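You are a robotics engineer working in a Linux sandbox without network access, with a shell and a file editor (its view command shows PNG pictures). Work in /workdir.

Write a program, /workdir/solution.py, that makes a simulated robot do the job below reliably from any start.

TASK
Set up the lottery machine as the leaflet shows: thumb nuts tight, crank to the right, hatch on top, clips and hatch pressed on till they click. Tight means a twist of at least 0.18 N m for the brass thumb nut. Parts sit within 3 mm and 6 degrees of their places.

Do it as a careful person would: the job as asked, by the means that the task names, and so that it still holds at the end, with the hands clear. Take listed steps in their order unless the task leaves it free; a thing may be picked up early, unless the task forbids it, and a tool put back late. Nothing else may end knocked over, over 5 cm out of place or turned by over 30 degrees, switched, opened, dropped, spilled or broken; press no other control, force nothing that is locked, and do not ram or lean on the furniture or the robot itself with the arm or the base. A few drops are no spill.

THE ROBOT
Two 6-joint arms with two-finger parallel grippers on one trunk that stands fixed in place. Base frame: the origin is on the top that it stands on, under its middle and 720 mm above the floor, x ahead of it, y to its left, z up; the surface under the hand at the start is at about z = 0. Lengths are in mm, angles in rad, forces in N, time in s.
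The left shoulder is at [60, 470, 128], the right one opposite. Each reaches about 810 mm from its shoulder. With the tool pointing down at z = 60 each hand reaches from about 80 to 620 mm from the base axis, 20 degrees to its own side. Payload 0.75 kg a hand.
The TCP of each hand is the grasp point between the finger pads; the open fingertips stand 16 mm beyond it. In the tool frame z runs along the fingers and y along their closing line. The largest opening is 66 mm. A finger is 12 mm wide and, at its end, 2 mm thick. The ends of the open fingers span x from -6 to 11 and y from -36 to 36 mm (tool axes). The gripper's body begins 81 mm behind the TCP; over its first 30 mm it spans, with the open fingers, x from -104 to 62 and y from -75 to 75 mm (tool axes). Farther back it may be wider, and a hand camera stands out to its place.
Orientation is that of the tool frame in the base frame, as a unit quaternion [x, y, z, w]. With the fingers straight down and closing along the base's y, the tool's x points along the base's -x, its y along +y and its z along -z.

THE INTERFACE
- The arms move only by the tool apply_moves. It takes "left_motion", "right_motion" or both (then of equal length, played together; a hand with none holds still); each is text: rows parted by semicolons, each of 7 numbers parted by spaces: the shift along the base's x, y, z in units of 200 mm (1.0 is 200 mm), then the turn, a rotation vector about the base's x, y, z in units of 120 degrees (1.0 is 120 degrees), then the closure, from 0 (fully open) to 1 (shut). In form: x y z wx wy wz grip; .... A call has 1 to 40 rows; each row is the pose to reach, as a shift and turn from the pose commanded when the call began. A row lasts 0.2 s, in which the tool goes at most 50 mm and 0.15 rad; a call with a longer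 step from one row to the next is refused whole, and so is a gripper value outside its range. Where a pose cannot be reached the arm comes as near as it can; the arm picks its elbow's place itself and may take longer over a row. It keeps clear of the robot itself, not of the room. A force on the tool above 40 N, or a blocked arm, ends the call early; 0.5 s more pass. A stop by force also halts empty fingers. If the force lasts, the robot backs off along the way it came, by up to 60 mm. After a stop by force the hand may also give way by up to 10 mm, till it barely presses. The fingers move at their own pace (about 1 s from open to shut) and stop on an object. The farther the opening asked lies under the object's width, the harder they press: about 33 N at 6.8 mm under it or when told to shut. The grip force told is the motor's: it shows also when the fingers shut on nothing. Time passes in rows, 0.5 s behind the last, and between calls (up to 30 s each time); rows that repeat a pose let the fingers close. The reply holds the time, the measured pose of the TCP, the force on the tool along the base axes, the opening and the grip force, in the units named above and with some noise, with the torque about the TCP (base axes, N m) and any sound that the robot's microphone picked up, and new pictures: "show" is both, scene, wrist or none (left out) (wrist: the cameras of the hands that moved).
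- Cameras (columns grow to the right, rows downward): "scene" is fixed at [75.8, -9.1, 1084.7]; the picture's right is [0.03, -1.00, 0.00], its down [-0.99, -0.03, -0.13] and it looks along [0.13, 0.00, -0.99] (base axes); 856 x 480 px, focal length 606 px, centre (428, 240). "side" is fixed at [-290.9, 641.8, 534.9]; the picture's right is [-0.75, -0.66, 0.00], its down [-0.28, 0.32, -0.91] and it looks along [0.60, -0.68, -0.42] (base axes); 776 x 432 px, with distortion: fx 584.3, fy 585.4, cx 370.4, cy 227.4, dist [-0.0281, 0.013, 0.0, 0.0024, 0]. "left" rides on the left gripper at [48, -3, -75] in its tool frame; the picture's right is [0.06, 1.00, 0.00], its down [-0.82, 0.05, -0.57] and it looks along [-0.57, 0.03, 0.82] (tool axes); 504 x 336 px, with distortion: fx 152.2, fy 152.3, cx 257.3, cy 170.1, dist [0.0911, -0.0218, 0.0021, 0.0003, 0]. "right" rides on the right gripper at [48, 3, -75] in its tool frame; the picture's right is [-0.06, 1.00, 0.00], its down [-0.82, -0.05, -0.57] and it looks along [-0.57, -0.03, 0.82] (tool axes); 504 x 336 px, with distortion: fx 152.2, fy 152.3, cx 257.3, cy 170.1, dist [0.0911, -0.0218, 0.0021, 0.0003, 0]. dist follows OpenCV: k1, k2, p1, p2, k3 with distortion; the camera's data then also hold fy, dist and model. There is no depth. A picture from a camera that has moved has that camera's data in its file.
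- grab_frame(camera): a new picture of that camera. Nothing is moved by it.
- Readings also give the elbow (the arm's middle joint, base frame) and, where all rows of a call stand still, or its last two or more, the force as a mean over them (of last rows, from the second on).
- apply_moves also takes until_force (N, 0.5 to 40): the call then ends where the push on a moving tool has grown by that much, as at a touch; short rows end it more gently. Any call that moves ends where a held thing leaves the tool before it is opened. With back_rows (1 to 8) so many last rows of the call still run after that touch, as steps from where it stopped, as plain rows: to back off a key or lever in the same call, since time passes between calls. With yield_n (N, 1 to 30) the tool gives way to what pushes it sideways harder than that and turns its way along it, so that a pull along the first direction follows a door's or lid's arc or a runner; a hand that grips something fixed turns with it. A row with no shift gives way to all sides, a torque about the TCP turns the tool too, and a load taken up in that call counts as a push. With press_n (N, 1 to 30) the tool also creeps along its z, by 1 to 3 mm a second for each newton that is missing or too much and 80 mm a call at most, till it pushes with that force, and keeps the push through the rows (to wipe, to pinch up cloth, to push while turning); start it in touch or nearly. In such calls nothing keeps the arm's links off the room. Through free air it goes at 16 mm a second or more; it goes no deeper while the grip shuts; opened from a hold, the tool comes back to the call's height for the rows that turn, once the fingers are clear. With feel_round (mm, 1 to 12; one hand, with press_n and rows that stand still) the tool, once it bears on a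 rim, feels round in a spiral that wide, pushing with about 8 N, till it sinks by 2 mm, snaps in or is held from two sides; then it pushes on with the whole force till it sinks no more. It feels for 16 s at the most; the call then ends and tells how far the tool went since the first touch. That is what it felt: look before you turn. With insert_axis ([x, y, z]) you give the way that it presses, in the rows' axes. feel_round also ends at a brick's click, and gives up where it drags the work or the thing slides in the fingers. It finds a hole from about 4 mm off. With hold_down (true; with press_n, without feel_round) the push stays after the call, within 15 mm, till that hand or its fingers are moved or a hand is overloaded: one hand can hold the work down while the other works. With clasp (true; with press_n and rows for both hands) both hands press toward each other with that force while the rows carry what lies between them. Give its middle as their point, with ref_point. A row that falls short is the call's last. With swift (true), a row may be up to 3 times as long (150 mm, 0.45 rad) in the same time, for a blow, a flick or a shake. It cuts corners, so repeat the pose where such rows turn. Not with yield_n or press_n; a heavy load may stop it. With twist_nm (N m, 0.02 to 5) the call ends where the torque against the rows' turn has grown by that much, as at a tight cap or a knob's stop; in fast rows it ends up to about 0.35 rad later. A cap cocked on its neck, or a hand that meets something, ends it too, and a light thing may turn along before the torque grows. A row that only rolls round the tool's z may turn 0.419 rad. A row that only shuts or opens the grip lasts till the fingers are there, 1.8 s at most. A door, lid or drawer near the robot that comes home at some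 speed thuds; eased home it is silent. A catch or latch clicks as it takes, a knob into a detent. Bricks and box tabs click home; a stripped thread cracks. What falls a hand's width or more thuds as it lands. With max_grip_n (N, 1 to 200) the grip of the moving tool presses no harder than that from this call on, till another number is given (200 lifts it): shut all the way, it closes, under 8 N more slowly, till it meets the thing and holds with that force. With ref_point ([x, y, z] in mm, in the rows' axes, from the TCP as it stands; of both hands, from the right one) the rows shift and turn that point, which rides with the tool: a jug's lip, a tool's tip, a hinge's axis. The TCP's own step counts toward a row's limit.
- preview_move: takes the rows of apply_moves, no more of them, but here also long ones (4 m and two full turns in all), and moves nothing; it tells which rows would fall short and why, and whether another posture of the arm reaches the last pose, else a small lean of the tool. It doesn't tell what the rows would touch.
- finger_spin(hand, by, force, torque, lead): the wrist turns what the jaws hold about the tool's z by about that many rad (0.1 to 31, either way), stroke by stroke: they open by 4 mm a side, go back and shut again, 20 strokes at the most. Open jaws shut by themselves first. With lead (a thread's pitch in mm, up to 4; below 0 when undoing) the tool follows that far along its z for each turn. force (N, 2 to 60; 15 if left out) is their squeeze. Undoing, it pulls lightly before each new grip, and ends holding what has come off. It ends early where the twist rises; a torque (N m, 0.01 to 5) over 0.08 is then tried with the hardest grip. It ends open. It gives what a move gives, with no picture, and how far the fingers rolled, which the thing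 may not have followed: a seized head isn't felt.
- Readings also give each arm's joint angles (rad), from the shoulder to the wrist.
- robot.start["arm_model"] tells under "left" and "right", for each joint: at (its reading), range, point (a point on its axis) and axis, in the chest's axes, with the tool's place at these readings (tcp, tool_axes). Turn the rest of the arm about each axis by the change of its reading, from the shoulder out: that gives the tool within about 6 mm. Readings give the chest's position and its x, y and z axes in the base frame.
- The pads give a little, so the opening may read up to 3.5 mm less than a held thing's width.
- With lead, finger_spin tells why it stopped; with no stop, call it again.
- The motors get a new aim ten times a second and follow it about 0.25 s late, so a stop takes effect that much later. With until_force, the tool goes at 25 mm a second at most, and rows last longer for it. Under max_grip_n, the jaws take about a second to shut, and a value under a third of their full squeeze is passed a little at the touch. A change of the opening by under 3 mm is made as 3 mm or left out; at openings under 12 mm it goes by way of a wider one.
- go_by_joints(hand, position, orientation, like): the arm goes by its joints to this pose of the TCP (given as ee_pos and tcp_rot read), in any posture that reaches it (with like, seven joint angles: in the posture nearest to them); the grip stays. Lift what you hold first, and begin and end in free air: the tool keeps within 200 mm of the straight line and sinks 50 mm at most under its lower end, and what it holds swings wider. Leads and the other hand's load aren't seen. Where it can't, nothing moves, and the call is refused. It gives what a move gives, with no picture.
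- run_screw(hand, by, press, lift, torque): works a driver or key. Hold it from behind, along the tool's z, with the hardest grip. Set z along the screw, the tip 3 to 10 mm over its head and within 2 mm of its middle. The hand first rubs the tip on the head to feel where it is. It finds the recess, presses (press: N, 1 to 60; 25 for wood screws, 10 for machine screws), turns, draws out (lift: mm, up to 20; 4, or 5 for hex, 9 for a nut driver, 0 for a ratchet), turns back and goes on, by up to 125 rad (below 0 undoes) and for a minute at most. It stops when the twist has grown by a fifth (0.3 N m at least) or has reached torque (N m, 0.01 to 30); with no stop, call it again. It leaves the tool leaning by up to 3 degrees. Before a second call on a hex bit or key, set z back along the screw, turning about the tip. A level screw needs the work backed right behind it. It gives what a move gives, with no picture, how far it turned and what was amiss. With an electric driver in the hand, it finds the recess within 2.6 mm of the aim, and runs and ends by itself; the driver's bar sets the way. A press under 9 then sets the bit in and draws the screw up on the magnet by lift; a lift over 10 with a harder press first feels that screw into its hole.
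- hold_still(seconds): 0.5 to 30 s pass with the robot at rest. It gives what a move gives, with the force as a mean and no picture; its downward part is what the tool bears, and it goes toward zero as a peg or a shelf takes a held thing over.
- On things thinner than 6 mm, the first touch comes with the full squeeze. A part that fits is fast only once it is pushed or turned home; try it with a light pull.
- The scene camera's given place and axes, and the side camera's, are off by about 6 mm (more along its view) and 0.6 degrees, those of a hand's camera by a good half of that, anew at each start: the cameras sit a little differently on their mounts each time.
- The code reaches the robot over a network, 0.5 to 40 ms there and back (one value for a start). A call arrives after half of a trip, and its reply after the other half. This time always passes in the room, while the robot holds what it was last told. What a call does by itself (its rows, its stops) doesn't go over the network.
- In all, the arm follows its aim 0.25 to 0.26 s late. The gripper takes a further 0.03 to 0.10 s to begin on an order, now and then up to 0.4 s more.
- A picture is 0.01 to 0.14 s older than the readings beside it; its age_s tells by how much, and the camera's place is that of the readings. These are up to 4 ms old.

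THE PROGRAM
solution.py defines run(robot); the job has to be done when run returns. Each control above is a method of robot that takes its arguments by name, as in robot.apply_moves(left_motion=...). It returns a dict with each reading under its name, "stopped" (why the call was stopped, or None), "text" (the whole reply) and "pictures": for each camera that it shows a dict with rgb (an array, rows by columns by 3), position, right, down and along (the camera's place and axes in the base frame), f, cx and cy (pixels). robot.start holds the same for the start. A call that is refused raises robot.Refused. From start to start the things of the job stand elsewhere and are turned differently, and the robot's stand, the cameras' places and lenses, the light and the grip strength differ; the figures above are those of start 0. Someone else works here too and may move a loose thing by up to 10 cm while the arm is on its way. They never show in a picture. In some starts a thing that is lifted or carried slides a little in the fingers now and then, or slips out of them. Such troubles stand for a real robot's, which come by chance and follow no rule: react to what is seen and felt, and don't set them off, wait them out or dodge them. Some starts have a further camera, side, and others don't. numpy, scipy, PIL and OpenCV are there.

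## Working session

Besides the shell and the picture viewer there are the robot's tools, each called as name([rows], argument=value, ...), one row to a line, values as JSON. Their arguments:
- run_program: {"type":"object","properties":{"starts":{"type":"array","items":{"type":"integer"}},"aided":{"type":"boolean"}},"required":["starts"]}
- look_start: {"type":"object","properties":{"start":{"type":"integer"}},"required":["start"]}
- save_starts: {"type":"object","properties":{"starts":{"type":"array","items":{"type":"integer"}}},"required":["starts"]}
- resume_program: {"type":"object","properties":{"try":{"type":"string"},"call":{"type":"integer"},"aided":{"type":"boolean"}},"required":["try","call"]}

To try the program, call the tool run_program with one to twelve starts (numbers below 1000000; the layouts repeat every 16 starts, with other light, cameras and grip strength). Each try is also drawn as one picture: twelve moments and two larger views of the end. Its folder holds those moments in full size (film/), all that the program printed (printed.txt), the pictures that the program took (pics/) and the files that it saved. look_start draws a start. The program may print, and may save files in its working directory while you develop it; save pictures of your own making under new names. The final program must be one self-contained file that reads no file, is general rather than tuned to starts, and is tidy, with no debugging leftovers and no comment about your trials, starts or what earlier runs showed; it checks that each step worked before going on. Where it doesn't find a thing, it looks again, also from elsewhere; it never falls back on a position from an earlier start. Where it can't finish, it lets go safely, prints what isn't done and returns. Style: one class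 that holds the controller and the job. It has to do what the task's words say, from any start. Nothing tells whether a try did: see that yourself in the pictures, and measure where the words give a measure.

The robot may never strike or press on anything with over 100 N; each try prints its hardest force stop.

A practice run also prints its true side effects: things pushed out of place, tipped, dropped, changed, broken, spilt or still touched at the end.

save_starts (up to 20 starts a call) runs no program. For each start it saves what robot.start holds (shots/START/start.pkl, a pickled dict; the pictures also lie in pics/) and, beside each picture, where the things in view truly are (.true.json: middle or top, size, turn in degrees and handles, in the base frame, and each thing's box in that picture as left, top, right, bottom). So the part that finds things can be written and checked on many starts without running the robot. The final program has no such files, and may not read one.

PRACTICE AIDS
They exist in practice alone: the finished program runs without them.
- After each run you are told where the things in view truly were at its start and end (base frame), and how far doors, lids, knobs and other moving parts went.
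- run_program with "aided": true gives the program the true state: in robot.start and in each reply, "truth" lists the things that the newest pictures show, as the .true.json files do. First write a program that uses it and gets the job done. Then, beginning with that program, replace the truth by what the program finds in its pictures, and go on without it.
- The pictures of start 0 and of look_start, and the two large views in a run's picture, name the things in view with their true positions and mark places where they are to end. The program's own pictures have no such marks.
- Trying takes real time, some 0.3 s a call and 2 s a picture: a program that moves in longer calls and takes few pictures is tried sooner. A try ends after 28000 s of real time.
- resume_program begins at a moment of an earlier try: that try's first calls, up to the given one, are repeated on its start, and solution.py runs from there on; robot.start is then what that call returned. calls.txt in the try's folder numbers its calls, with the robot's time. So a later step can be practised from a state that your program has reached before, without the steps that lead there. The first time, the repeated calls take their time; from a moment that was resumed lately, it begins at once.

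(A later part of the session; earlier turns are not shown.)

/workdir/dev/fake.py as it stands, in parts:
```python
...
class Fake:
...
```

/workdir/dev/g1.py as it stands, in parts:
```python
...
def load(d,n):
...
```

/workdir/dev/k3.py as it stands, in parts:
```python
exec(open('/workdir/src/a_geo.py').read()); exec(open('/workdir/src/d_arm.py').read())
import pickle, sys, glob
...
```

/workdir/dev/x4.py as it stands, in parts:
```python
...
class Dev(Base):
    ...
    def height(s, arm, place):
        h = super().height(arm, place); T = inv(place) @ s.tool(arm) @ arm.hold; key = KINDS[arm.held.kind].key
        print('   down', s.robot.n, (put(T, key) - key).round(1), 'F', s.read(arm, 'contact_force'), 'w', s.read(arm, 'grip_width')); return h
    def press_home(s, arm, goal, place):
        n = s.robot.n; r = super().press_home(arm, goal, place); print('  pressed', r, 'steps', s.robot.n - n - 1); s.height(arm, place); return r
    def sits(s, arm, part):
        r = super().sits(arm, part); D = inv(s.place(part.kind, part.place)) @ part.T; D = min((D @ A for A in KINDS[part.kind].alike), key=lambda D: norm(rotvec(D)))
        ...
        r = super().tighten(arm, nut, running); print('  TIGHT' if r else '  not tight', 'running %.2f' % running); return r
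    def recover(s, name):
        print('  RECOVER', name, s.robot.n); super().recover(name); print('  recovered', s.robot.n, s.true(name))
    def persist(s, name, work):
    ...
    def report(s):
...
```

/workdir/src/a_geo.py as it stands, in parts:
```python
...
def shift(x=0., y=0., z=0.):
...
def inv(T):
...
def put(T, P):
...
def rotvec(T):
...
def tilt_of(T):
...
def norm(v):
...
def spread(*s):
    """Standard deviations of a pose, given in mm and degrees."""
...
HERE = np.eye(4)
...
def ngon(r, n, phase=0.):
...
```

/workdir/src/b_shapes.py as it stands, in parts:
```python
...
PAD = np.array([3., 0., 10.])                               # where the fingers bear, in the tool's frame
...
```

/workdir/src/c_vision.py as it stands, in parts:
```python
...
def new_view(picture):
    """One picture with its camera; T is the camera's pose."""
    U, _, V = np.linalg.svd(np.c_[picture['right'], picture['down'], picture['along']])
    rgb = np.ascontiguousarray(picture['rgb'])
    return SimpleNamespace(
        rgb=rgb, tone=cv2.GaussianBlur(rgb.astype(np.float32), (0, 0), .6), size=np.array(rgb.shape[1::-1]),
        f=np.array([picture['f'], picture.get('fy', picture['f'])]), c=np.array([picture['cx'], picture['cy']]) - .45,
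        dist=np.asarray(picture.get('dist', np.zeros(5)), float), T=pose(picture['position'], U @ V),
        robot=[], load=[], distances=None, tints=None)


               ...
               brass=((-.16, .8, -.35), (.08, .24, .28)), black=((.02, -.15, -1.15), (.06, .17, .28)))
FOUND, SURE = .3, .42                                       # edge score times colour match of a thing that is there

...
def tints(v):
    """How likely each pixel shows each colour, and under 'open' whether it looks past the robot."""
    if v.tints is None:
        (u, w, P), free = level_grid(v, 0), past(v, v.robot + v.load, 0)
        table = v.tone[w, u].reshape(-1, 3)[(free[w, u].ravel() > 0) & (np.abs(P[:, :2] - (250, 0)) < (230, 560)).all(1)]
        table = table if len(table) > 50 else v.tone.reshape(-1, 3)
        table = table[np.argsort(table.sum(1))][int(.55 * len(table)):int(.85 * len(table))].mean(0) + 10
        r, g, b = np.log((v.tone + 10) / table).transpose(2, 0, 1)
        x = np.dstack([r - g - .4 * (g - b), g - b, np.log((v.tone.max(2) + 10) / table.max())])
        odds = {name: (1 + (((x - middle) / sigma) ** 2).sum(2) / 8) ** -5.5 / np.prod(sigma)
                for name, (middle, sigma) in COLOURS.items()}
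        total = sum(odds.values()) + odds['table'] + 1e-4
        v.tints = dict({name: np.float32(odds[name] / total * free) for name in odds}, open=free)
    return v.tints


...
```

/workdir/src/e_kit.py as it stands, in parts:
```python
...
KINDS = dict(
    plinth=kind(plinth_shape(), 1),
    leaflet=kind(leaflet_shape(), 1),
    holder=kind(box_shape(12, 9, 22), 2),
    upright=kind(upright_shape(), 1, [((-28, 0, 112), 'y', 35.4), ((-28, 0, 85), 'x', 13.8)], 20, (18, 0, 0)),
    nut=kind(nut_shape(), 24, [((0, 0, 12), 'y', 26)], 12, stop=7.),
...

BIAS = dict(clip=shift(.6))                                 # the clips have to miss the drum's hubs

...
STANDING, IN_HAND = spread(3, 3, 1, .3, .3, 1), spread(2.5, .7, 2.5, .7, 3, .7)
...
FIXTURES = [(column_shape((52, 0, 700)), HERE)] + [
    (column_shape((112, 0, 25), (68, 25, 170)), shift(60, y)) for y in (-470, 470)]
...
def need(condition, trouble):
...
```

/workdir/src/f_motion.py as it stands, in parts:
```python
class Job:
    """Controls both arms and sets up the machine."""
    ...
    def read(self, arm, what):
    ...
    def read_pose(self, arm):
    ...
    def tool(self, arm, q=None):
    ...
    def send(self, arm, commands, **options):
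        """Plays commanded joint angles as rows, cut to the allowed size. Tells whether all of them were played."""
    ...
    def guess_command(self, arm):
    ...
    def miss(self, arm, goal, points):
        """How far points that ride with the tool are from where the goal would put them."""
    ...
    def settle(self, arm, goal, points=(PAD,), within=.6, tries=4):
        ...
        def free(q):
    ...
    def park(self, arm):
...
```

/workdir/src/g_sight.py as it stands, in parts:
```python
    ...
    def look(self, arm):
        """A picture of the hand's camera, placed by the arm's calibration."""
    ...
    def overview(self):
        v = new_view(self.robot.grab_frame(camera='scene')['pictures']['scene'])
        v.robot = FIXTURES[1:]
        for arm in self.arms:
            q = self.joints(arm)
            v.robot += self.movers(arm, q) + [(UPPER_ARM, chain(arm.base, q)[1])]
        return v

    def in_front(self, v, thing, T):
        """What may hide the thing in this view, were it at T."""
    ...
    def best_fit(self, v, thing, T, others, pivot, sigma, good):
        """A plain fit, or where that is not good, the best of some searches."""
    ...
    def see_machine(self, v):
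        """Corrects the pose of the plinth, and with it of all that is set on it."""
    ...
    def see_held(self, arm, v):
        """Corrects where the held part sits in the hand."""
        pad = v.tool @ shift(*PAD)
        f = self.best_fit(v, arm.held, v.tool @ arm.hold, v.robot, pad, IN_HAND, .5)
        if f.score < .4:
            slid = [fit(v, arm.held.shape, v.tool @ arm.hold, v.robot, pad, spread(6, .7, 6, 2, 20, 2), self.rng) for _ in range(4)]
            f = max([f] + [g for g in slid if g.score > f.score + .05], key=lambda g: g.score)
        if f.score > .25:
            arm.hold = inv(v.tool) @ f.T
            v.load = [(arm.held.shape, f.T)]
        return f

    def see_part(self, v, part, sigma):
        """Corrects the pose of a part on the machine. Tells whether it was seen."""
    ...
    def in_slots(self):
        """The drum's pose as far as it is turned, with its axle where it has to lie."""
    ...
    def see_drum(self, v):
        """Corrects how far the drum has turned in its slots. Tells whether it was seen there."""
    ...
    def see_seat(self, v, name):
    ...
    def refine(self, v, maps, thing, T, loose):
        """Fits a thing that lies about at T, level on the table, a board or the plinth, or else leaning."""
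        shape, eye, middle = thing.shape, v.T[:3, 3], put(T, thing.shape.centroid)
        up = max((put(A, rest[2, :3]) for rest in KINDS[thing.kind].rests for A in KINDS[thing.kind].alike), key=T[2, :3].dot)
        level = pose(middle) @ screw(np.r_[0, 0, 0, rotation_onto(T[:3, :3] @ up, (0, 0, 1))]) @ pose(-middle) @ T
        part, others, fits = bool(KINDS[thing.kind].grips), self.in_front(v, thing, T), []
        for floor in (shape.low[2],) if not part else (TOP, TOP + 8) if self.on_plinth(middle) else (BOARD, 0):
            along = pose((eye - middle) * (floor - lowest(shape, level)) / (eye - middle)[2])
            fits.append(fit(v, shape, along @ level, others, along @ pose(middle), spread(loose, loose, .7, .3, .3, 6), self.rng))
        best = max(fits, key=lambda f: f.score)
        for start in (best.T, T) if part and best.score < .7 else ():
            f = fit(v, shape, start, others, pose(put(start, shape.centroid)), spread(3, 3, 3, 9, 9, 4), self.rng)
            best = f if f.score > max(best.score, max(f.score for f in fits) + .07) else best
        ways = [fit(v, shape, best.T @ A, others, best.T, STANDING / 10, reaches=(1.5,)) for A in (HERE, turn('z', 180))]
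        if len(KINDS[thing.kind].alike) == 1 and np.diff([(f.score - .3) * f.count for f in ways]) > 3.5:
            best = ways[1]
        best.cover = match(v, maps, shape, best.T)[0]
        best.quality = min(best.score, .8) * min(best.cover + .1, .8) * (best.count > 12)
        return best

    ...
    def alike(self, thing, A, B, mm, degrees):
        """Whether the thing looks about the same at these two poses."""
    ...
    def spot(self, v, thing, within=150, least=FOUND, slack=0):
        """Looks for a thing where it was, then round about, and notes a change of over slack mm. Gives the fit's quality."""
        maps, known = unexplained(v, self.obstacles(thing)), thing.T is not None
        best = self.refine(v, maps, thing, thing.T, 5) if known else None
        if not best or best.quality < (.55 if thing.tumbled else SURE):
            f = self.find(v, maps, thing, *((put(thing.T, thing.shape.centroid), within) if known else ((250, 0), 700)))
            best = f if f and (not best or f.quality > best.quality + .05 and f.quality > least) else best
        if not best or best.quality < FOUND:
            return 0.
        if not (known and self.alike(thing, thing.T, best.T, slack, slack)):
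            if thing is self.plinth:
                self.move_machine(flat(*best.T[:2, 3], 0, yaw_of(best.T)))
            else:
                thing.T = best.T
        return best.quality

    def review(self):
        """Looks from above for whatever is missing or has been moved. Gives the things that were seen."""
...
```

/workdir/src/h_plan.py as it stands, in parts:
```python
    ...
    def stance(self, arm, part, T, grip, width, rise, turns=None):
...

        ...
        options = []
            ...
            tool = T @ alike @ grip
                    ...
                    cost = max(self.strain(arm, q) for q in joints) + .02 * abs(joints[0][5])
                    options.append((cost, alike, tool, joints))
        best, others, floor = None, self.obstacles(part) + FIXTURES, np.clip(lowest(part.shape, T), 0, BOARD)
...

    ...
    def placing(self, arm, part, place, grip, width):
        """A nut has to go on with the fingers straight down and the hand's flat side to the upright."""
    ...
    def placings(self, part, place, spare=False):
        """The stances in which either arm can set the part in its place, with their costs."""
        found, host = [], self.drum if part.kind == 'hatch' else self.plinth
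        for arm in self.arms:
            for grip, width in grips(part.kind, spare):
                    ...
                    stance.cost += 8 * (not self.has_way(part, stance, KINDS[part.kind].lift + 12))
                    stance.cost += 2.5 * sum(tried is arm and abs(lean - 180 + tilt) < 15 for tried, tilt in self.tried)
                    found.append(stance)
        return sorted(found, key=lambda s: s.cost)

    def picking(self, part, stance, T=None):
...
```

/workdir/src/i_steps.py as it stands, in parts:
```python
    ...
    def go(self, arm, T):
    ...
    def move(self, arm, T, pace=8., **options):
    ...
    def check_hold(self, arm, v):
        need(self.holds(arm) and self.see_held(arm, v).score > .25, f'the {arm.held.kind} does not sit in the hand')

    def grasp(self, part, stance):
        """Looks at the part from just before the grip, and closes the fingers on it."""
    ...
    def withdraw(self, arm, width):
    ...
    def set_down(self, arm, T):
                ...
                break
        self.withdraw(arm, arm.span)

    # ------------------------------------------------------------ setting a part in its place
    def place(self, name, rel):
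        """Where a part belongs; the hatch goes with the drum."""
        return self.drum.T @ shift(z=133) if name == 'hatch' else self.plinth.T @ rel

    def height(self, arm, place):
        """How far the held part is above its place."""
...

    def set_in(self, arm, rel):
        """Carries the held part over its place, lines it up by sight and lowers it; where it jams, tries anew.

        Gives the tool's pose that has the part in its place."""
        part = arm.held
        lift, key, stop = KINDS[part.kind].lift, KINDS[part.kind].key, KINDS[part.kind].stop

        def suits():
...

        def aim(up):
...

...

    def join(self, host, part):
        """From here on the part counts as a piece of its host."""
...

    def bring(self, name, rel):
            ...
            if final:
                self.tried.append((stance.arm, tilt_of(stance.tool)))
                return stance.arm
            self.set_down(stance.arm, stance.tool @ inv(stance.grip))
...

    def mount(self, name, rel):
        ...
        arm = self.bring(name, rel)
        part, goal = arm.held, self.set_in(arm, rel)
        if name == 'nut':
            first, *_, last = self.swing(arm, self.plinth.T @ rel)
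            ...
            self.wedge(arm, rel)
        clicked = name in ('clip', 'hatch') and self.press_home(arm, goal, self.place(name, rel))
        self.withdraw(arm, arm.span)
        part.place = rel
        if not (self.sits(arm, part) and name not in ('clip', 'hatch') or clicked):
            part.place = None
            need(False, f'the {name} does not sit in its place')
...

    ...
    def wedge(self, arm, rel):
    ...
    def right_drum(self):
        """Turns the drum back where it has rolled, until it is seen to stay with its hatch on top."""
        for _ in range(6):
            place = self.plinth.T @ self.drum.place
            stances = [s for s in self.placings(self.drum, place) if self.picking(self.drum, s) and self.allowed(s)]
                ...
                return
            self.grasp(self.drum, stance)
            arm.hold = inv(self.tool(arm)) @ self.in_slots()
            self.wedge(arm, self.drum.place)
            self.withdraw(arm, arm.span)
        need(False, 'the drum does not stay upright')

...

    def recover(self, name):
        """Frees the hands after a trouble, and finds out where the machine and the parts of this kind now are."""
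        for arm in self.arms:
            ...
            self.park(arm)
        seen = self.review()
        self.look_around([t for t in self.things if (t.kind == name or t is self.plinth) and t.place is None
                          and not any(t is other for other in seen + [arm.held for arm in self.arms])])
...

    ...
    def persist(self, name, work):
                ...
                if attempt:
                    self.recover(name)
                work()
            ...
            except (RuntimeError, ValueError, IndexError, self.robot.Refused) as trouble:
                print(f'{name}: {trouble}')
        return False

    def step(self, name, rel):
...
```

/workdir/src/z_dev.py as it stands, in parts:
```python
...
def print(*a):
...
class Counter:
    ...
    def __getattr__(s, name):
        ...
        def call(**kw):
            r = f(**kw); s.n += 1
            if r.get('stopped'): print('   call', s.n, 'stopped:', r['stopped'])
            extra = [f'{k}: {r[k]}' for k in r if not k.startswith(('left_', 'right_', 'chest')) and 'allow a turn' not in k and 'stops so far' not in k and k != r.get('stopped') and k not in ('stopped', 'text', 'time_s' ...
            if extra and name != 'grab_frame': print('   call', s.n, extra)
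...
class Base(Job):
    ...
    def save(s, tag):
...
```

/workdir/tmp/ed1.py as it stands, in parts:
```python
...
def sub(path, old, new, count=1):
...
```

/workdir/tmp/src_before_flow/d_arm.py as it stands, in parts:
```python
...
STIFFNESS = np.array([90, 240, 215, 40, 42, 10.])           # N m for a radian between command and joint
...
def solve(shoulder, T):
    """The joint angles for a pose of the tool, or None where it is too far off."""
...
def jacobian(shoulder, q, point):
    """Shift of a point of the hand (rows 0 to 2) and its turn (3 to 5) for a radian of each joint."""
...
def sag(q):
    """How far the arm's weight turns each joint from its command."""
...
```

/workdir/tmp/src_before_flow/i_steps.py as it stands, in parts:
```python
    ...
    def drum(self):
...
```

```bash
cd /workdir; cat > tmp/e.py <<'E'
from ed1 import sub
C,G,H,I,F,K=['/workdir/src/'+n for n in ('c_vision.py','g_sight.py','h_plan.py','i_steps.py','f_motion.py','e_kit.py')]
# robot's dark patches
sub(C,"robot=[], load=[], distances=None, tints=None)","robot=[], load=[], from_afar=False, distances=None, tints=None)")
sub(C,"""        v.tints = dict({name""","""        if v.from_afar:                                     # what is dark and joins the robot is the robot
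            patches = cv2.connectedComponents(np.uint8(odds['black'] > .5 * total))[1]
            free[np.isin(patches, patches[(free == 0) & (patches > 0)])] = 0
        v.tints = dict({name""")
sub(G,"        v.robot = FIXTURES[1:]\n","        v.robot, v.from_afar = FIXTURES[:], True\n")
sub(C,"FOUND, SURE = .3, .42                                       # edge score times colour match of a thing that is there",
"STILL_THERE, FOUND, SURE = .2, .3, .42                      # edge score times colour match that a thing needs")
sub(G,"""            best = f if f and (not best or f.quality > best.quality + .05 and f.quality > least) else best
        if not best or best.quality < FOUND:
""","""            best = f if f and f.quality > (max(least, best.quality + .05) if best else FOUND) else best
        if not best or best.quality < STILL_THERE:
""")
sub(G,"""            best = f if f.score > max(best.score, max(f.score for f in fits) + .07) else best
""","""            leans = tilt_of(f.T @ inv(level)) > 220 / shape.radius
            best = f if leans and f.score > max(best.score, max(f.score for f in fits) + .07) else best
""")
# held part behind other things
sub(G,"""        pad = v.tool @ shift(*PAD)
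        f = self.best_fit(v, arm.held, v.tool @ arm.hold, v.robot, pad, IN_HAND, .5)
""","""        pad, v.load = v.tool @ shift(*PAD), []
        others = self.in_front(v, arm.held, v.tool @ arm.hold)
        f = self.best_fit(v, arm.held, v.tool @ arm.hold, others, pad, IN_HAND, .5)
""")
sub(G,"v.tool @ arm.hold, v.robot, pad, spread(6","v.tool @ arm.hold, others, pad, spread(6")
sub(G,"""            arm.hold = inv(v.tool) @ f.T
            v.load = [(arm.held.shape, f.T)]
""","""            arm.hold = inv(v.tool) @ f.T
        v.load = [(arm.held.shape, v.tool @ arm.hold)]
""")
sub(G,"""        for arm in self.arms:
            self.park(arm)
        return all(best.values())""","""        for thing in things:
            if not best[id(thing)] and KINDS[thing.kind].grips:
                thing.T = None
        for arm in self.arms:
            self.park(arm)""")
# planning
sub(H,"""                    stance.cost += 2.5 * sum(tried is arm and abs(lean - 180 + tilt) < 15 for tried, tilt in self.tried)
""","""                    stance.cost += 12 * (part.kind == 'clip' and (inv(place) @ stance.tool @ arm.mount)[0, 3] < 30)
""")
sub(H,"""                    options.append(""","""                    cost += 2.5 * sum(norm((T - tool)[:3, 3]) < 70 and norm(rotvec(inv(T) @ tool)) < .25 for T in self.tried)
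                    options.append(""")
sub(H,'''"""The stances in which either arm can set the part in its place, with their costs."""''','''"""The stances in which either arm can set the part in its place, with their costs.

        A clip hides its seat unless the camera looks in from outside the machine."""''')
sub(I,"""                self.tried.append((stance.arm, tilt_of(stance.tool)))
""","")
sub(I,"""                print(f'{name}: {trouble}')
""","""                print(f'{name}: {trouble}')
                self.tried += [self.tool(arm) for arm in self.arms]
""")
sub(I,"""                    self.recover(name)""","""                    self.recover(name, attempt % 2 == 0)""")
sub(I,'''    def recover(self, name):
        """Frees the hands after a trouble, and finds out where the machine and the parts of this kind now are."""''',
'''    def recover(self, name, closely):
        """Frees the hands after a trouble, and finds out where the machine and the parts of this kind now are."""''')
sub(I,"""        seen = self.review()
""","""        seen = [thing for thing in self.review() if thing is self.plinth or not closely]
""")
s=open(I).read()
a=s.index("    def set_in(self"); b=s.index("    def join(self")
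s=s[:a]+'''    def aim(self, arm, rel, way, up, aside=(0, 0)):
        """The tool's pose that has the held part so far above its place, turned the given way."""
        name = arm.held.kind
        return self.place(name, rel) @ BIAS.get(name, HERE) @ shift(*aside, up) @ way @ inv(arm.hold)

    def hover(self, arm, rel):
        """Carries the held part over its place. Gives the way in which it is turned there."""
        part = arm.held
        stance = need(self.placing(arm, part, self.place(part.kind, rel), inv(arm.hold), arm.span), 'the grip does not suit')
        self.go(arm, shift(z=KINDS[part.kind].lift + 12) @ stance.tool)
        return stance.turn

    def line_up(self, arm, rel, way, aside):
        """Brings the held part by sight to just above its seat."""
        name = arm.held.kind
        for _ in range(5):
            v = self.look(arm)
            self.check_hold(arm, v)
            self.see_seat(v, name)
            goal, key = self.aim(arm, rel, way, KINDS[name].lift + 3, aside), [put(arm.hold, KINDS[name].key)]
            off = self.miss(arm, goal, key)
            if off > 22 or norm(rotvec(inv(goal) @ self.tool(arm))) > .09:
                way = self.hover(arm, rel)
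            elif self.settle(arm, goal, key, .7) and off < 3 or off < 1.6:
                break
        return way

    def lower(self, arm, rel, way, aside):
        """Lowers the held part; where it catches on the seat's rim, feels for the hole. Tells whether it went in."""
        part, place = KINDS[arm.held.kind], self.place(arm.held.kind, rel)
        for up in [*np.arange(part.lift - 6, part.stop - 1, -7), part.stop - 3]:
            self.move(arm, self.aim(arm, rel, way, up, aside), 3, free=False)
            if self.height(arm, place) > max(up + 3.4, part.stop + 3) and not self.clicked:
                if arm.held.kind in SNAPS or self.height(arm, place) < part.lift - 3:
                    return False
                down = (self.read_pose(arm) @ inv(self.tool(arm)) @ place)[:3, 2] * -1
                self.send(arm, [], press_n=6, feel_round=3, insert_axis=down.tolist())
                self.guess_command(arm)
                if self.height(arm, place) > part.lift - 1.8:
                    return False
        return True

    def press_home(self, arm, rel, way, aside):
        """Brings the held part to bear and pushes it toward its place, harder step by step, until there is a click."""
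        place, up = self.place(arm.held.kind, rel), -3
        while not self.clicked and up > -12 and self.height(arm, place) < up + 1.5:
            up -= 3
            self.move(arm, self.aim(arm, rel, way, up, aside), 3, free=False)
        q = solve(arm.base, self.aim(arm, rel, way, self.height(arm, place), aside))
        lead = -place[:3, 2] @ jacobian(arm.base, q, put(place, (0, 0, 7)))[:3] / 1000 / STIFFNESS
        for force in range(10, 48, 4):
            if self.clicked or not self.send(arm, [q - sag(q) + lead * force] * 2):
                break
        self.send(arm, [q - sag(q) + lead] * 2)
        return self.clicked

    def set_in(self, arm, rel):
        """Sets the held part in its place; where it jams or does not click, lifts it and tries anew."""
        name, way = arm.held.kind, self.hover(arm, rel)
        for attempt in range(5):
            aside = ngon(1, 3)[attempt % 3] * (attempt > 1)
            way, self.clicked = self.line_up(arm, rel, way, aside), False
            if self.lower(arm, rel, way, aside) and (name not in SNAPS or self.press_home(arm, rel, way, aside)):
                return
            self.move(arm, self.aim(arm, rel, way, KINDS[name].lift + 5, aside), 4, free=False)
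        need(False, f'the {name} does not go in')

    def sits(self, arm, part):
        """Looks whether the part that the hand has just let go is in its place."""
        v = self.look(arm)
        self.see_machine(v)
        if part is self.drum:
            return self.see_drum(v) and norm(put(part.T - self.plinth.T @ part.place, (0, 0, 70))) < 3
        place = self.plinth.T @ part.place
        part.T = min((place @ A for A in KINDS[part.kind].alike), key=lambda T: norm(rotvec(inv(T) @ part.T)))
        return self.see_part(v, part, spread(2, 2, 1.5, 2, 2, 2)) and self.alike(part, part.T, place, 3.3, 6)

'''+s[b:]
open(I,'w').write(s)
sub(I,"""        part, goal = arm.held, self.set_in(arm, rel)
""","""        part = arm.held
        self.set_in(arm, rel)
""")
sub(I,"""        clicked = name in ('clip', 'hatch') and self.press_home(arm, goal, self.place(name, rel))
        self.withdraw(arm, arm.span)
        part.place = rel
        if not (self.sits(arm, part) and name not in ('clip', 'hatch') or clicked):
""","""        self.withdraw(arm, arm.span)
        part.place = rel
        if name in SNAPS:
            part.T = self.place(name, rel)
        elif not self.sits(arm, part):
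""")
sub(K,"BIAS = dict(","SNAPS = ('clip', 'hatch')                                   # these are pressed on until they click\nBIAS = dict(")
sub(I,"""            self.grasp(self.drum, stance)
            arm.hold = inv(self.tool(arm)) @ self.in_slots()
            self.wedge(arm, self.drum.place)
            self.withdraw(arm, arm.span)
""","""            if self.picking(self.drum, stance):
                self.grasp(self.drum, stance)
                arm.hold = inv(self.tool(arm)) @ self.in_slots()
                self.wedge(arm, self.drum.place)
                self.withdraw(arm, arm.span)
""")
sub(I,"        for _ in range(6):\n            place = self.plinth.T @ self.drum.place","        for _ in range(8):\n            place = self.plinth.T @ self.drum.place")
D='/workdir/dev/x4.py'
sub(D,"""    def press_home(s, arm, goal, place):
        n = s.robot.n; r = super().press_home(arm, goal, place); print('  pressed', r, 'steps', s.robot.n - n - 1); s.height(arm, place); return r
""","""    def press_home(s, arm, rel, *a):
        s.forces = []; r = super().press_home(arm, rel, *a); print('  pressed', r, 'Fz', s.forces); s.height(arm, s.place(arm.held.kind, rel)); return r
    forces = []
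    def play(s, arm, rows, **o):
        r = super().play(arm, rows, **o); s.forces = s.forces[-14:] + [round(s.read(arm, 'contact_force')[2])]
        if 'feel_round' in o: print('  FELT', s.robot.n, ' '.join(l for l in s.reply['text'].split('\\n') if not l.startswith(('left_', 'right_', 'chest', 'time')))[:400])
        return r
""")
sub(D,"""    def recover(s, name):
        print('  RECOVER', name, s.robot.n); super().recover(name);""","""    def recover(s, name, *a):
        print('  RECOVER', name, s.robot.n); super().recover(name, *a);""")
E
cd tmp && python3 e.py && cd .. && cat > dev/r2.py <<'E'
def run(robot):
    s = Dev(robot); s.load('/workdir/runs/031_start79/state_81.pkl'); s.last = 4; s.screw_down = lambda nut: None; s.run(); s.report()
E
./mk dev/x4.py dev/r2.py; cat dev/p1.py
```

```text
import sys; sys.path[:0]=['/workdir','/workdir/dev']
from fake import Fake
from solution import *
from builtins import print
for st in map(int,sys.argv[1:]):
    r=Fake(st); s=Base(r); s.seed(); out=[]
    for arm in s.arms: s.park(arm)
    for kind,rel in STEPS:
        for k in range(3):
            t0=time.time(); place=s.place(kind,rel)
            parts=sorted([t for t in s.things if t.kind==kind and t.place is None],key=lambda t:norm((t.T-place)[:3,3]))
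            try: part,p,final=s.plan(parts,place)
            except RuntimeError as e: out.append('!!'+str(e)); part=parts[0]; break
            out.append('%s:%s%.0f/%.1f%s%s'%(kind[:3],p.arm.name[0],180-tilt_of(p.tool),p.cost+s.picking(part,p).cost,'' if final else ' VIA%s'%six(p.tool@inv(p.grip)).round(),' %.0fs'%(time.time()-t0) if time.time()-t0>3 else ''))
            if kind!='sign': s.spots.append((part.shape.radius,(*put(part.T,part.shape.centroid)[:2],lowest(part.shape,part.T))))
            if final: break
            part.T=p.tool@inv(p.grip)
        part.T,part.place=place,rel
        if kind=='upright': s.join(s.plinth,part)
    print(st,' '.join(out),flush=True)
```

```bash
cd /workdir; cat > tmp/e.py <<'E'
from ed1 import sub
C,G,H,I,F,K=['/workdir/src/'+n for n in ('c_vision.py','g_sight.py','h_plan.py','i_steps.py','f_motion.py','e_kit.py')]
sub(H,"[0, 3] < 30)","[0, 3] < 50)")
sub(I,"""                if arm.held.kind in SNAPS or self.height(arm, place) < part.lift - 3:
                    return False
                down = (self.read_pose(arm) @ inv(self.tool(arm)) @ place)[:3, 2] * -1
                self.send(arm, [], press_n=6, feel_round=3, insert_axis=down.tolist())
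                self.guess_command(arm)
                if self.height(arm, place) > part.lift - 1.8:
                    return False
""","""                if arm.held.kind not in SNAPS and abs(self.height(arm, place) - part.lift) < 3.5:
                    down = -(self.read_pose(arm) @ inv(self.tool(arm)) @ place)[:3, 2]
                    self.send(arm, [], press_n=6, feel_round=3, insert_axis=down.tolist())
                    self.guess_command(arm)
                return self.height(arm, place) < part.stop + 3
""")
E
cd tmp && python3 e.py && cd .. && ./mk dev/x4.py dev/r2.py; cd tmp; (python3 ../dev/p1.py 0 1 2 3 4 5 6 7 > a.txt & python3 ../dev/p1.py 8 9 10 11 12 13 14 15 > b.txt; wait; cat a.txt b.txt | sed -E 's/ +/ /g; s/upr:.*dru:/dru:/')
```

```text
0 dru:l60/7.5 3s cli:l20/1.6 cli:r20/1.4 hat:l30/2.3 sig:r20/1.5 bel:l30/2.4
1 dru:r50/5.4 cli:l20/1.6 cli:r20/1.8 hat:l30/2.4 sig:r20/1.5 bel:l40/2.8
2 dru:r50/5.4 cli:l20/1.6 cli:r20/1.4 hat:l30/2.3 sig:r20/1.5 bel:l40/2.8
3 dru:l50/5.5 cli:l20/1.8 cli:r20/1.4 hat:l30/2.0 sig:r20/1.5 bel:l30/1.2
4 dru:l60/8.3 cli:l20/1.6 cli:r20/1.4 hat:l30/2.4 sig:r20/1.5 bel:l40/2.3
5 dru:l60/6.1 cli:l20/1.5 cli:r20/1.8 hat:l30/2.1 sig:r20/1.5 bel:l40/2.1
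6 dru:r30/4.3 cli:r20/2.1 cli:r20/2.5 hat:r20/1.5 sig:r20/1.5 bel:r50/4.7
7 dru:l10/2.6 cli:l20/1.4 cli:r20/1.6 hat:l20/1.0 sig:r30/2.3 bel:l10/0.5
8 dru:r60/5.3 cli:l20/1.6 cli:r20/1.4 hat:l30/2.4 sig:r20/1.5 bel:l40/2.7
9 dru:r60/6.9 cli:l20/1.5 cli:r20/1.4 hat:l30/2.0 sig:r20/1.5 bel:l40/2.8
10 dru:l30/4.3 cli:l20/1.4 cli:r20/1.4 hat:l20/1.3 sig:r30/1.5 bel:l20/1.3
11 dru:l50/5.7 cli:l20/1.5 cli:r20/2.0 hat:l30/2.0 sig:r20/1.5 bel:l30/1.5
12 dru:l50/6.1 cli:l20/1.5 cli:r20/1.4 hat:l30/2.1 sig:r20/1.5 bel:l40/2.0
13 dru:r10/2.7 3s cli:l20/1.5 cli:r20/1.4 hat:l30/1.9 sig:r20/1.5 bel:l40/2.2
14 dru:l50/5.7 3s cli:r20/1.4 cli:r40/3.1 hat:l50/3.1 sig:r20/1.5 bel:l10/0.5
15 dru:r50/6.1 cli:r20/1.4 cli:r40/3.7 hat:r30/1.7 sig:r20/1.5 bel:r50/4.2
```

resume_program(try="031_start79", call=81, aided=true)

```text
start 79: the program ran to its end; ended at 264 s after 26 calls; force stops 0; side effects: drum post0 is still touched; picture: runs/032_start79/film.png
truly, at the start (base frame, mm): lottery plinth middle [278.0, -169.0, 23.0], turned -82.0 degrees; drum upright middle [380.0, 38.0, 71.0], turned 90.0 degrees; drum upright middle [380.0, -378.0, 71.0], turned -90.0 degrees; red lottery drum middle [362.0, 199.0, 78.0], turned -90.0 degrees; green ball dish middle [280.0, -406.0, 19.0], turned 169.0 degrees; prize sign middle [385.0, -500.0, 78.0], turned -90.0 degrees; brass hand bell middle [187.0, 244.0, 52.0], turned 10.0 degrees; brass thumb nut middle [233.0, 36.0, 17.0], turned -33.0 degrees; black axle clip middle [245.0, 80.0, 18.0], turned -90.0 degrees; brass thumb nut middle [184.0, -356.0, 17.0], turned -168.0 degrees; black axle clip middle [218.0, -482.0, 18.0], turned 95.0 degrees; gold drum hatch middle [240.0, 150.0, 22.0], turned -90.0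 degrees; large lottery parts board middle [320.0, 155.0, 4.0], turned -90.0 degrees; lottery machine leaflet middle [558.0, -173.0, 133.0], turned -89.0 degrees; small lottery parts board middle [295.0, -425.0, 15.0], turned -90.0 degrees
truly, at the end (base frame, mm): lottery plinth middle [278.0, -168.0, 23.0], turned -82.0 degrees; drum upright middle [307.0, -96.0, 85.0], turned 97.0 degrees; drum upright middle [327.0, -230.0, 85.0], turned -82.0 degrees; red lottery drum middle [362.0, 199.0, 78.0], turned -90.0 degrees; green ball dish middle [280.0, -406.0, 19.0], turned 169.0 degrees; prize sign middle [385.0, -500.0, 78.0], turned -90.0 degrees; brass hand bell middle [187.0, 244.0, 52.0], turned 10.0 degrees; brass thumb nut middle [305.0, -78.0, 44.0], turned -96.0 degrees; black axle clip middle [245.0, 80.0, 18.0], turned -90.0 degrees; brass thumb nut middle [184.0, -356.0, 17.0], turned -168.0 degrees; black axle clip middle [218.0, -482.0, 18.0], turned 95.0 degrees; gold drum hatch middle [240.0, 150.0, 22.0], turned -90.0 degrees; large lottery parts board middle [320.0, 155.0, 4.0], turned -90.0 degrees; lottery machine leaflet middle [558.0, -173.0, 133.0], turned -89.0 degrees; small lottery parts board middle [295.0, -425.0, 15.0], turned -90.0 degrees
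```

```bash
cd /workdir; sed -E "s/\[\('.*$//; s/  +/ /g" runs/032_start79/log.txt | cut -c1-500
```

```text
 plan nut [240. 30. -0. 0. -0. 0.] right lean 0 cost 2.5 final 0.2s
 spot 84 nut q 0.51 by [-1. 1.5 8.3 0. -0. -0. ]
 spot 86 nut q 0.58 by [-0.4 -0.5 0. -0. 0. 0. ]
 spot 89 nut q 0.57 by [ 0.5 0. -0.2 -0. 0. -0. ]
 see 96 nut* score 0.72 n 53 change [ 0.4 0.3 -1.1 0. 0.4 0. ]
 see 98 nut* score 0.61 n 54 change [ 0.1 0.1 -0.3 -0. 0.3 0. ]
 see 98 plinth score 0.60 n 365 change [-0.6 0.9 0.7 -0.1 0.2 0.2]
 see 102 nut* score 0.56 n 54 change [ 0. -0. 0. -0. 0.2 -0. ]
 see 102 plinth score 0.61 n 331 change [ 0.1 -0. 0.8 -0.1 0.1 0.1]
 down 103 [-0.4 0.3 10.4] F [0.8 2.1 8.1] w 24.3
 down 103 [-0.4 0.3 10.4] F [0.8 2.1 8.1] w 24.3
 call 104 stopped: stopped in row 1 (right hand): it sank and bears again, or is held from two sides; the commanded pose is now the measured one
 call 104 ['the right tool went since the first touch: [-0.5, 0.6, -5.7]', 'stopped in row 1 (right hand): it sank and bears again, or is held from two sides; the commanded pose is now the measured one']
 FELT 104 right joints allow a turn about the tool's z of: [0.524, -5.411] the right tool went since the first touch: [-0.5, 0.6, -5.7] stopped in row 1 (right hand): it sank and bears again, or is held from two sides; the commanded pose is now the measured one
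 down 104 [-1.3 0.5 4.7] F [0.7 2.3 1.1] w 24.1
 roll 105 -22 twist 0.15 [309.4 -77.4 36.1] w 25.5 29.5
== nut done at call 106, t=264.2, cpu=4
END upright[-67 39 85] y179 t1 upright[68 40 85] y0 t0 drum[-352 134 78] y-8 t0 dish[236 -31 19] y-109 t0 sign[344 60 78] y-8 t0 bell[-421 -33 52] y92 t18 nut[-85 39 44] y-14 t0 clip[-250 2 18] y-8 t0 nut[ 173 -119 17] y-86 t0 clip[ 303 -103 18] y177 t0 hatch[-320 7 22] y-8 t0
```

```bash
cd /workdir; dev/lg 031_start74 'left lean 30 cost 4.1' 'thud' | cut -c1-130 | head -80; dev/lg 031_start78 'right lean 30 cost 1.4' 'right lean 20 cost 1.5' | cut -c1-130 | head -30
```

```text
 plan clip [ 251. -171. 8. -0. -0. 100.] left lean 30 cost 4.1 final 0.6s
 spot 630 clip q 0.47 by [-1.7 -2.3 -1.9 -3.4 -0.5 -0.4]
 see 637 clip* score 0.57 n 117 change [-2.2 0.2 -0.4 -0. 6.9 0.1]
 see 639 clip* score 0.54 n 115 change [ 0.8 -0. -0.9 0. -2.2 -0. ]
 see 639 plinth score 0.50 n 195 change [-1.8 0.4 0.9 0.2 0. -0. ]
 see 644 clip* score 0.55 n 115 change [-0.1 0. -0.1 0.1 0.6 -0.1]
 see 644 plinth score 0.48 n 198 change [-1.2 0. 0.9 0.1 0. 0. ]
 see 649 clip* score 0.54 n 115 change [-0.1 0. -0.3 0.1 0.5 -0.1]
 see 649 plinth score 0.48 n 199 change [-0.1 -0.1 0.8 0.2 0.1 -0.1]
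 see 654 clip* score 0.54 n 117 change [ 0. 0. -0.2 0.1 0.2 -0.1]
 see 654 plinth score 0.48 n 201 change [-0.2 -0.1 0.8 0.2 0.1 -0.1]
 see 659 clip* score 0.55 n 116 change [-0.1 -0. -0.2 0.1 0.5 -0.2]
 see 659 plinth score 0.49 n 192 change [0.1 0.1 0.9 0.2 0.1 0.1]
 down 664 [-3.2 -1.5 15.6] F [ 0.6 -0.3 28.2] w 44.3
 see 666 clip* score 0.50 n 117 change [-1.2 0.1 -0.9 0.1 1.7 -0.2]
 see 666 plinth score 0.46 n 175 change [-0.8 -0.3 0.9 0. 0. 0. ]
 see 671 clip* score 0.50 n 120 change [-0. 0.1 -0. 0.1 0.9 -0.1]
 see 671 plinth score 0.43 n 168 change [-1.3 0.3 0.4 0.1 -0. -0.1]
 see 676 clip* score 0.47 n 119 change [ 0. -0.1 -0.6 0.1 1.1 -0.2]
 see 676 plinth score 0.41 n 159 change [ 0.2 -0.1 0.5 0. 0. 0.2]
 see 681 clip* score 0.44 n 120 change [-0.2 0. -0.1 0.1 1. -0.2]
 see 681 plinth score 0.41 n 158 change [0.9 0.1 0.5 0.1 0.1 0.1]
 see 686 clip* score 0.44 n 120 change [-0. -0. -0.3 0.1 1. -0.1]
 see 686 plinth score 0.42 n 157 change [0.5 0.1 0.7 0. 0.1 0.1]
 call 688 stopped: stopped in row 3 (left hand): the force on the tool passed its limit at 44 N (the readings are from after the s
 call 688 ['stopped in row 3 (left hand): the force on the tool passed its limit at 44 N (the readings are from after the stop); t
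 down 691 [-2.5 -1.7 17.5] F [-5.9 9.1 17.3] w 44.3
 see 693 clip* score 0.40 n 123 change [ 0. 0.1 -0.2 0. 0.8 -0. ]
 see 693 plinth score 0.48 n 157 change [ 1.5 0.3 0.8 0.1 0.1 -0. ]
 see 698 clip* score 0.40 n 122 change [-0.1 -0. -0.1 -0.1 -0.4 0.2]
 see 698 plinth score 0.49 n 158 change [ 0.5 -0.2 1. 0.1 0.1 -0. ]
 see 703 clip* score 0.38 n 120 change [ 0. -0. -0. -0. -0. 0.]
 see 703 plinth score 0.46 n 157 change [-0.2 0.3 0.7 0.1 0.1 0. ]
 call 705 ['heard: snap']
 see 708 clip* score 0.42 n 121 change [ 0. -0. -0. -0.1 0.1 0.1]
 see 708 plinth score 0.49 n 151 change [ 0.5 -0.3 0.9 0.1 0.1 -0. ]
 see 713 clip* score 0.42 n 120 change [ 0. 0. -0. -0.1 0. 0.1]
 see 713 plinth score 0.50 n 152 change [0.1 0.1 0.8 0.2 0.1 0. ]
 down 718 [-3.4 -1.6 17. ] F [ 1. 0.2 31.7] w 44.0
 see 720 clip* score 0.40 n 121 change [-0.2 0. 0. -0. 0.9 -0. ]
 see 720 plinth score 0.49 n 154 change [-0.1 0.1 0.9 0.2 0.1 0.2]
 see 725 clip* score 0.41 n 123 change [-0.2 0.1 0.2 -0. -0.2 0. ]
 see 725 plinth score 0.50 n 145 change [ 0. -0.5 1.1 0.1 0.1 -0.2]
 see 730 clip* score 0.40 n 122 change [ 0. -0. -0. -0.1 0. 0.1]
 see 730 plinth score 0.48 n 150 change [-0.1 0.1 1. 0.1 0.1 0.1]
 see 735 clip* score 0.42 n 121 change [-0. -0. 0. -0. -0.1 0. ]
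 see 735 plinth score 0.49 n 150 change [-0.2 -0.1 1. 0.2 0.1 -0.1]
 see 740 clip* score 0.43 n 120 change [-0.2 0. 0.2 -0. -0.2 -0. ]
 see 740 plinth score 0.49 n 150 change [-0.1 -0.1 1. 0.1 0.1 -0. ]
 call 745 stopped: stopped in row 5 (left hand): the force on the tool passed its limit at 42 N (the readings are from after the s
 call 745 ['stopped in row 5 (left hand): the force on the tool passed its limit at 42 N (the readings are from after the stop); t
clip: the left hand was stopped
 RECOVER clip 745
 spot 749 clip q 0.44 by [ 4.2 -3.4 11. 6.1 89.8 3.9]
 see 750 clip* score 0.59 n 121 change [-0.1 0. 0.3 -0. 5. -0. ]
 see 752 clip* score 0.62 n 123 change [ 0.6 0. -0.8 -0. -1.7 0. ]
 recovered 762 
 plan clip [372. 164. 18. -62. 74. 62.] left lean 60 cost 5.0 final 0.6s
 spot 765 clip q 0.45 by [ 0.6 0.3 -1.5 -0. -0.1 0.6]
 see 770 clip* score 0.53 n 94 change [ 0.3 -0.6 0.2 -0.1 -0.9 0. ]
 see 773 clip* score 0.36 n 92 change [-0.3 -0.1 -0.5 0.1 0.4 -0.1]
 see 773 plinth score 0.51 n 105 change [0.4 0.6 0.7 0.1 0.1 0.7]
 see 778 clip* score 0.36 n 93 change [ 0.1 0. -0. 0. 0.4 -0.1]
 see 778 plinth score 0.51 n 103 change [ 0.3 -0. 0.7 0.1 0.1 0. ]
 see 783 clip* score 0.37 n 93 change [-0. 0. 0.1 0.1 0.4 -0.1]
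 see 783 plinth score 0.50 n 107 change [ 0. 0. 0.7 0.1 0. -0. ]
 see 788 clip* score 0.38 n 140 change [15.2 -1.3 9.2 0.1 -6.5 -0.1]
 see 788 plinth score 0.64 n 81 change [0.3 0. 0.7 0. 0. 0. ]
 see 790 clip* score 0.47 n 93 change [-16. 1.1 -8.7 -0.1 5.3 0.3]
 see 790 plinth score 0.51 n 131 change [-0.9 -0. 1. 0.2 0.1 -0.4]
 down 795 [-0.7 -5.3 16.7] F [ 2.3 4.7 21.8] w 44.3
 see 797 clip* score 0.32 n 91 change [-0.7 0.1 0.4 0.1 0.2 -0. ]
 see 797 plinth score 0.51 n 104 change [0.8 0.1 0.7 0.1 0. 0.2]
 see 802 clip* score 0.38 n 96 change [-0.2 -0. -0.7 0.2 0.5 -0.3]
 see 802 plinth score 0.56 n 108 change [ 0.4 -0.3 0.7 0. -0.1 0.2]
 see 807 clip* score 0.36 n 97 change [-0.1 -0.1 -0.7 0.2 0.3 -0.3]
 see 807 plinth score 0.54 n 105 change [-0. 0.2 0.6 0. -0. -0. ]
 see 812 clip* score 0.39 n 97 change [-0.3 -0. -0.1 0.1 0.2 -0.2]
 see 812 plinth score 0.54 n 107 change [-0.4 -0.6 0.5 0. -0. -0.1]
 see 817 clip* score 0.37 n 102 change [-0.3 -0. -0.1 0.2 0.8 -0.4]
 plan clip [237. 175. 0. 6. -4. 91.] right lean 30 cost 1.4 final 0.6s
 spot 584 clip q 0.40 by [-1.2 3. 8.7 -6.3 -1.4 0.3]
 spot 586 clip q 0.49 by [ 0.1 -0.8 0.4 -3.3 0.4 -0.7]
clip: the clip cannot be gripped as planned
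 RECOVER clip 586
 recovered 590 
 plan clip [236. 176. 9. -2. 3. 90.] right lean 40 cost 2.2 final 0.6s
 spot 593 clip q 0.42 by [-0. -0.2 0.3 0.2 -0.4 -0.3]
 see 600 clip* score 0.65 n 120 change [-0.5 -1.1 -0.1 0.1 -0.6 -0. ]
 see 603 clip* score 0.24 n 118 change [ 0.6 0.1 1.1 0.1 -0.1 -0.2]
clip: the clip does not sit in the hand
 RECOVER clip 603
 see 609 clip* score 0.64 n 120 change [ 0.1 -0. 1.7 0. 0.9 -0.1]
 call 610 ['every row is in reach: ']
 call 611 ['every row is in reach: ']
 call 612 ['every row is in reach: ']
 call 613 ['every row is in reach: ']
 see 616 clip* score 0.69 n 118 change [ 0.3 -0. -0.1 -0. -2. 0. ]
 recovered 630 
 call 632 ['every row is in reach: ']
 plan clip [ 267. -285. 7. -0. -0. -180.] right lean 20 cost 1.5 final 0.7s
```

```bash
cd /workdir/tmp; grep -E 'see [0-9]+ clip\*' ../runs/031_start{65,66,67,71,72,77,78}/log.txt | awk '{print $1,$3,$6,$8}' | sed 's/..\/runs\/031_start//; s/\/log.txt://' | tr '\n' ';'; python3 ../dev/vw.py 031_start78 m.png 3 2 130,70,390,300 1 600 603 031_start74:654
```

```text
65 506 0.81 46;65 509 0.83 46;65 534 0.64 111;65 536 0.50 111;65 541 0.46 111;65 579 0.70 116;65 581 0.33 117;65 585 0.37 116;66 465 0.68 110;66 468 0.50 110;66 472 0.46 110;66 506 0.59 113;66 509 0.43 115;66 514 0.46 115;67 583 0.60 112;67 586 0.60 109;67 591 0.47 109;67 617 0.61 112;67 620 0.53 112;67 625 0.55 114;71 534 0.65 93;71 537 0.51 79;71 542 0.64 89;71 546 0.61 89;71 564 0.55 91;71 567 0.51 56;71 571 0.48 88;71 594 0.68 94;71 597 0.33 81;71 602 0.66 56;71 604 0.66 56;71 623 0.73 115;71 625 0.49 115;71 630 0.53 115;72 476 0.68 110;72 479 0.47 111;72 484 0.44 112;72 488 0.45 111;72 516 0.64 87;72 519 0.60 56;72 524 0.58 51;77 434 0.69 77;77 437 0.69 81;77 458 0.63 110;77 461 0.57 110;77 466 0.51 110;78 560 0.61 115;78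 563 0.49 117;78 568 0.43 114;78 571 0.43 117;78 600 0.65 120;78 603 0.24 118;78 609 0.64 120;78 616 0.69 118;78 641 0.73 81;78 644 0.57 78;78 647 0.52 85;78 649 0.55 54;
```

View /workdir/tmp/m.png

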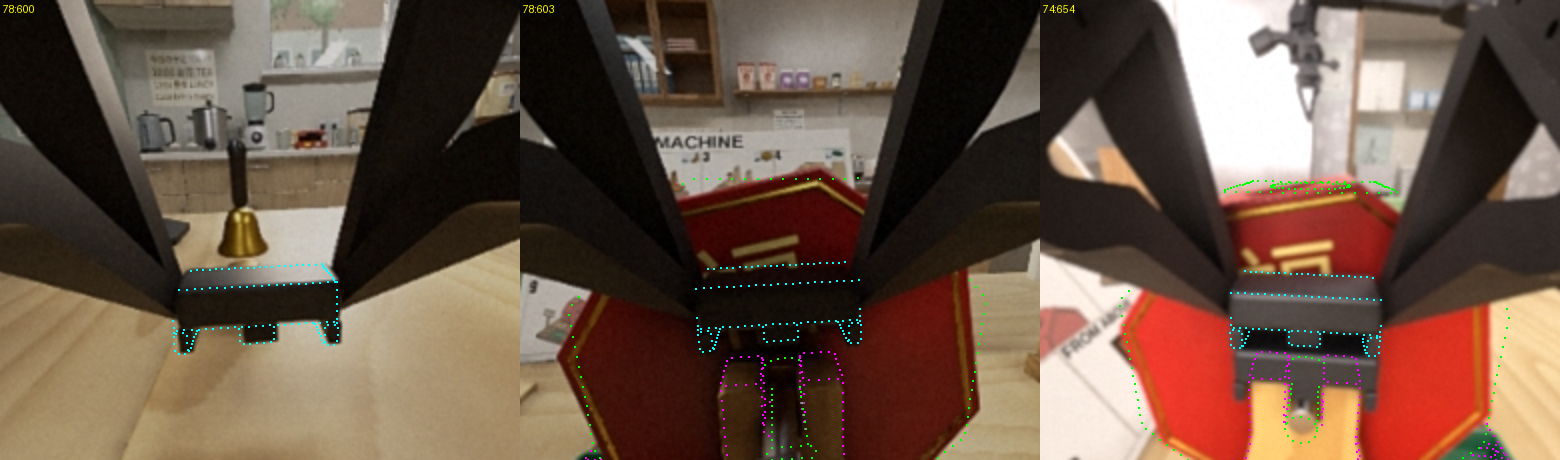

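```bash
cd /workdir; cat > tmp/e.py <<'E'
from ed1 import sub
C,G,H,I,F,K=['/workdir/src/'+n for n in ('c_vision.py','g_sight.py','h_plan.py','i_steps.py','f_motion.py','e_kit.py')]
sub(I,"self.see_held(arm, v).score > .25,","self.see_held(arm, v).score > .15,")
D='/workdir/dev/x4.py'
sub(D,"""        if 'feel_round' in o: print('  FELT', s.robot.n, ' '.join(l for l in s.reply['text'].split('\\n') if not l.startswith(('left_', 'right_', 'chest', 'time')))[:400])
""","""        if 'feel_round' in o: print('  FELT', s.robot.n, s.reply['stopped'] and s.reply['stopped'][28:80])
""")
sub(D,"""        print('   down', s.robot.n,""","""        if s.robot.n != s.__dict__.setdefault('hn', 0): s.hn = s.robot.n; print('   down', s.robot.n,""")
sub('/workdir/src/z_dev.py',"if r.get('stopped'): print('   call', s.n, 'stopped:', r['stopped'])","if r.get('stopped') and 'feel_round' not in kw: print('   call', s.n, 'stopped:', r['stopped'][:90])")
sub('/workdir/src/z_dev.py',"and k != r.get('stopped')","and not k.startswith(('stopped in', 'every row', 'the right tool went', 'the left tool went'))")
E
cd tmp && python3 e.py && cd .. && ./mk dev/x4.py dev/r.py; cat > dev/g3.py <<'E'
"""scene review on the parked pictures of runs"""
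import sys,json; sys.path[:0]=['/workdir','/workdir/dev']
from g1 import *
for d in sorted(glob.glob('/workdir/runs/'+sys.argv[1])):
    r=fake.Fake(0); s=Job(r)
    for arm in s.arms: s.park(arm)
    pic=json.load(open(d+'/pics/004_scene.json')); pic['rgb']=np.array(Image.open(d+'/pics/004_scene.png').convert('RGB'))
    r.r['pictures']={'scene':pic}
    s.review()
    print(d[-2:],[(t.kind,None if t.T is None else t.T[:2,3].round()) for t in s.things if t.kind=='clip' or t.T is None],flush=True)
E
cd tmp; (python3 ../dev/g3.py '031_start6*' > a.txt & python3 ../dev/g3.py '031_start7*' > b.txt; wait; cat a.txt b.txt)
```

```text
65 [('clip', array([ 130., -299.])), ('clip', array([249., 186.]))]
66 [('clip', array([242., 188.])), ('clip', array([ 200., -377.]))]
67 [('clip', array([ 184., -395.])), ('clip', array([216., 180.]))]
68 [('clip', array([237., 196.])), ('clip', array([ 186., -366.]))]
70 [('clip', array([ 220., -482.])), ('clip', array([242.,  93.]))]
71 [('clip', array([ 119., -223.])), ('clip', array([246., 272.]))]
72 [('clip', array([ 202., -387.])), ('clip', array([231., 193.]))]
74 [('clip', array([ 191., -328.])), ('clip', array([238., 236.]))]
77 [('clip', array([ 203., -384.])), ('clip', array([244., 181.]))]
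78 [('nut', None), ('clip', array([ 192., -388.])), ('clip', None)]
79 [('clip', array([ 225., -486.])), ('clip', array([249.,  74.]))]Traceback (most recent call last):
  File "/workdir/tmp/../dev/g3.py", line 7, in <module>
    pic=json.load(open(d+'/pics/004_scene.json')); pic['rgb']=np.array(Image.open(d+'/pics/004_scene.png').convert('RGB'))
                  ~~~~^^^^^^^^^^^^^^^^^^^^^^^^^^
FileNotFoundError: [Errno 2] No such file or directory: '/workdir/runs/031_start69/pics/004_scene.json'
```

```bash
cd /workdir/tmp; ls ../runs/031_start78/pics | grep scene.png | head -3; head -16 ../runs/031_start78/log.txt | cut -c1-90; cat > t.py <<'E'
import sys,json; sys.path[:0]=['/workdir','/workdir/dev']
from g1 import *
ims=[]
for d in ('/workdir/runs/031_start78','/workdir/runs/031_start79'):
    r=fake.Fake(0); s=Job(r)
    for arm in s.arms: s.park(arm)
    pic=json.load(open(d+'/pics/004_scene.json')); pic['rgb']=np.array(Image.open(d+'/pics/004_scene.png').convert('RGB'))
    r.r['pictures']={'scene':pic}
    v=s.overview(); o=tints(v)['open']; im=v.rgb.copy(); im[o==0]=im[o==0]*.5+(0,0,120); ims.append(im)
Image.fromarray(np.hstack(ims)).save('m.png')
E
python3 t.py
```

```text
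000_scene.png
004_scene.png
040_scene.png
   spot 3 plinth q 0.48 [ 250. -110.    0.    0.    0.  179.]
   spot 3 leaflet q 0.47 [563. -61.  -0.  -0.  -0. -92.]
   spot 3 drum q 0.49 [355. 314.  -0.   0.   0. -90.]
   spot 3 dish q 0.52 [ 265. -283.    8.   -0.   -0.   90.]
   spot 3 hatch q 0.51 [233. 244.  -0.  -0.  -0.   0.]
   spot 3 nut q 0.58 [ 200. -302.   -0.    0.    0.   -0.]
   spot 3 nut q 0.56 [238. 115.  -0.   0.   0.  -0.]
   spot 3 bell q 0.53 [231. 364.  -0.   0.  -0.  -0.]
   spot 3 upright q 0.52 [373. 132.  -0.   0.   0.  90.]
   spot 3 upright q 0.49 [ 372. -282.    0.    0.    0.  -89.]
   spot 3 sign q 0.47 [ 377. -403.   -0.    0.    0.   90.]
   spot 3 clip q 0.54 [ 192. -388.    0.   -0.    0.   90.]
   spot 3 clip q 0.59 [237. 175.   0.   6.  -4.  91.]
calibrated left True [-1.2  0.1 -0.2  3.3 -0.2  0.2] [-8.  -6.6 -1.1]
calibrated right True [ 0.8 -0.1 -0.2 -2.4 -0.6 -3.5] [-11.7  -3.7  -2.7]
== survey done at call 47, t=169.6, cpu=44
```

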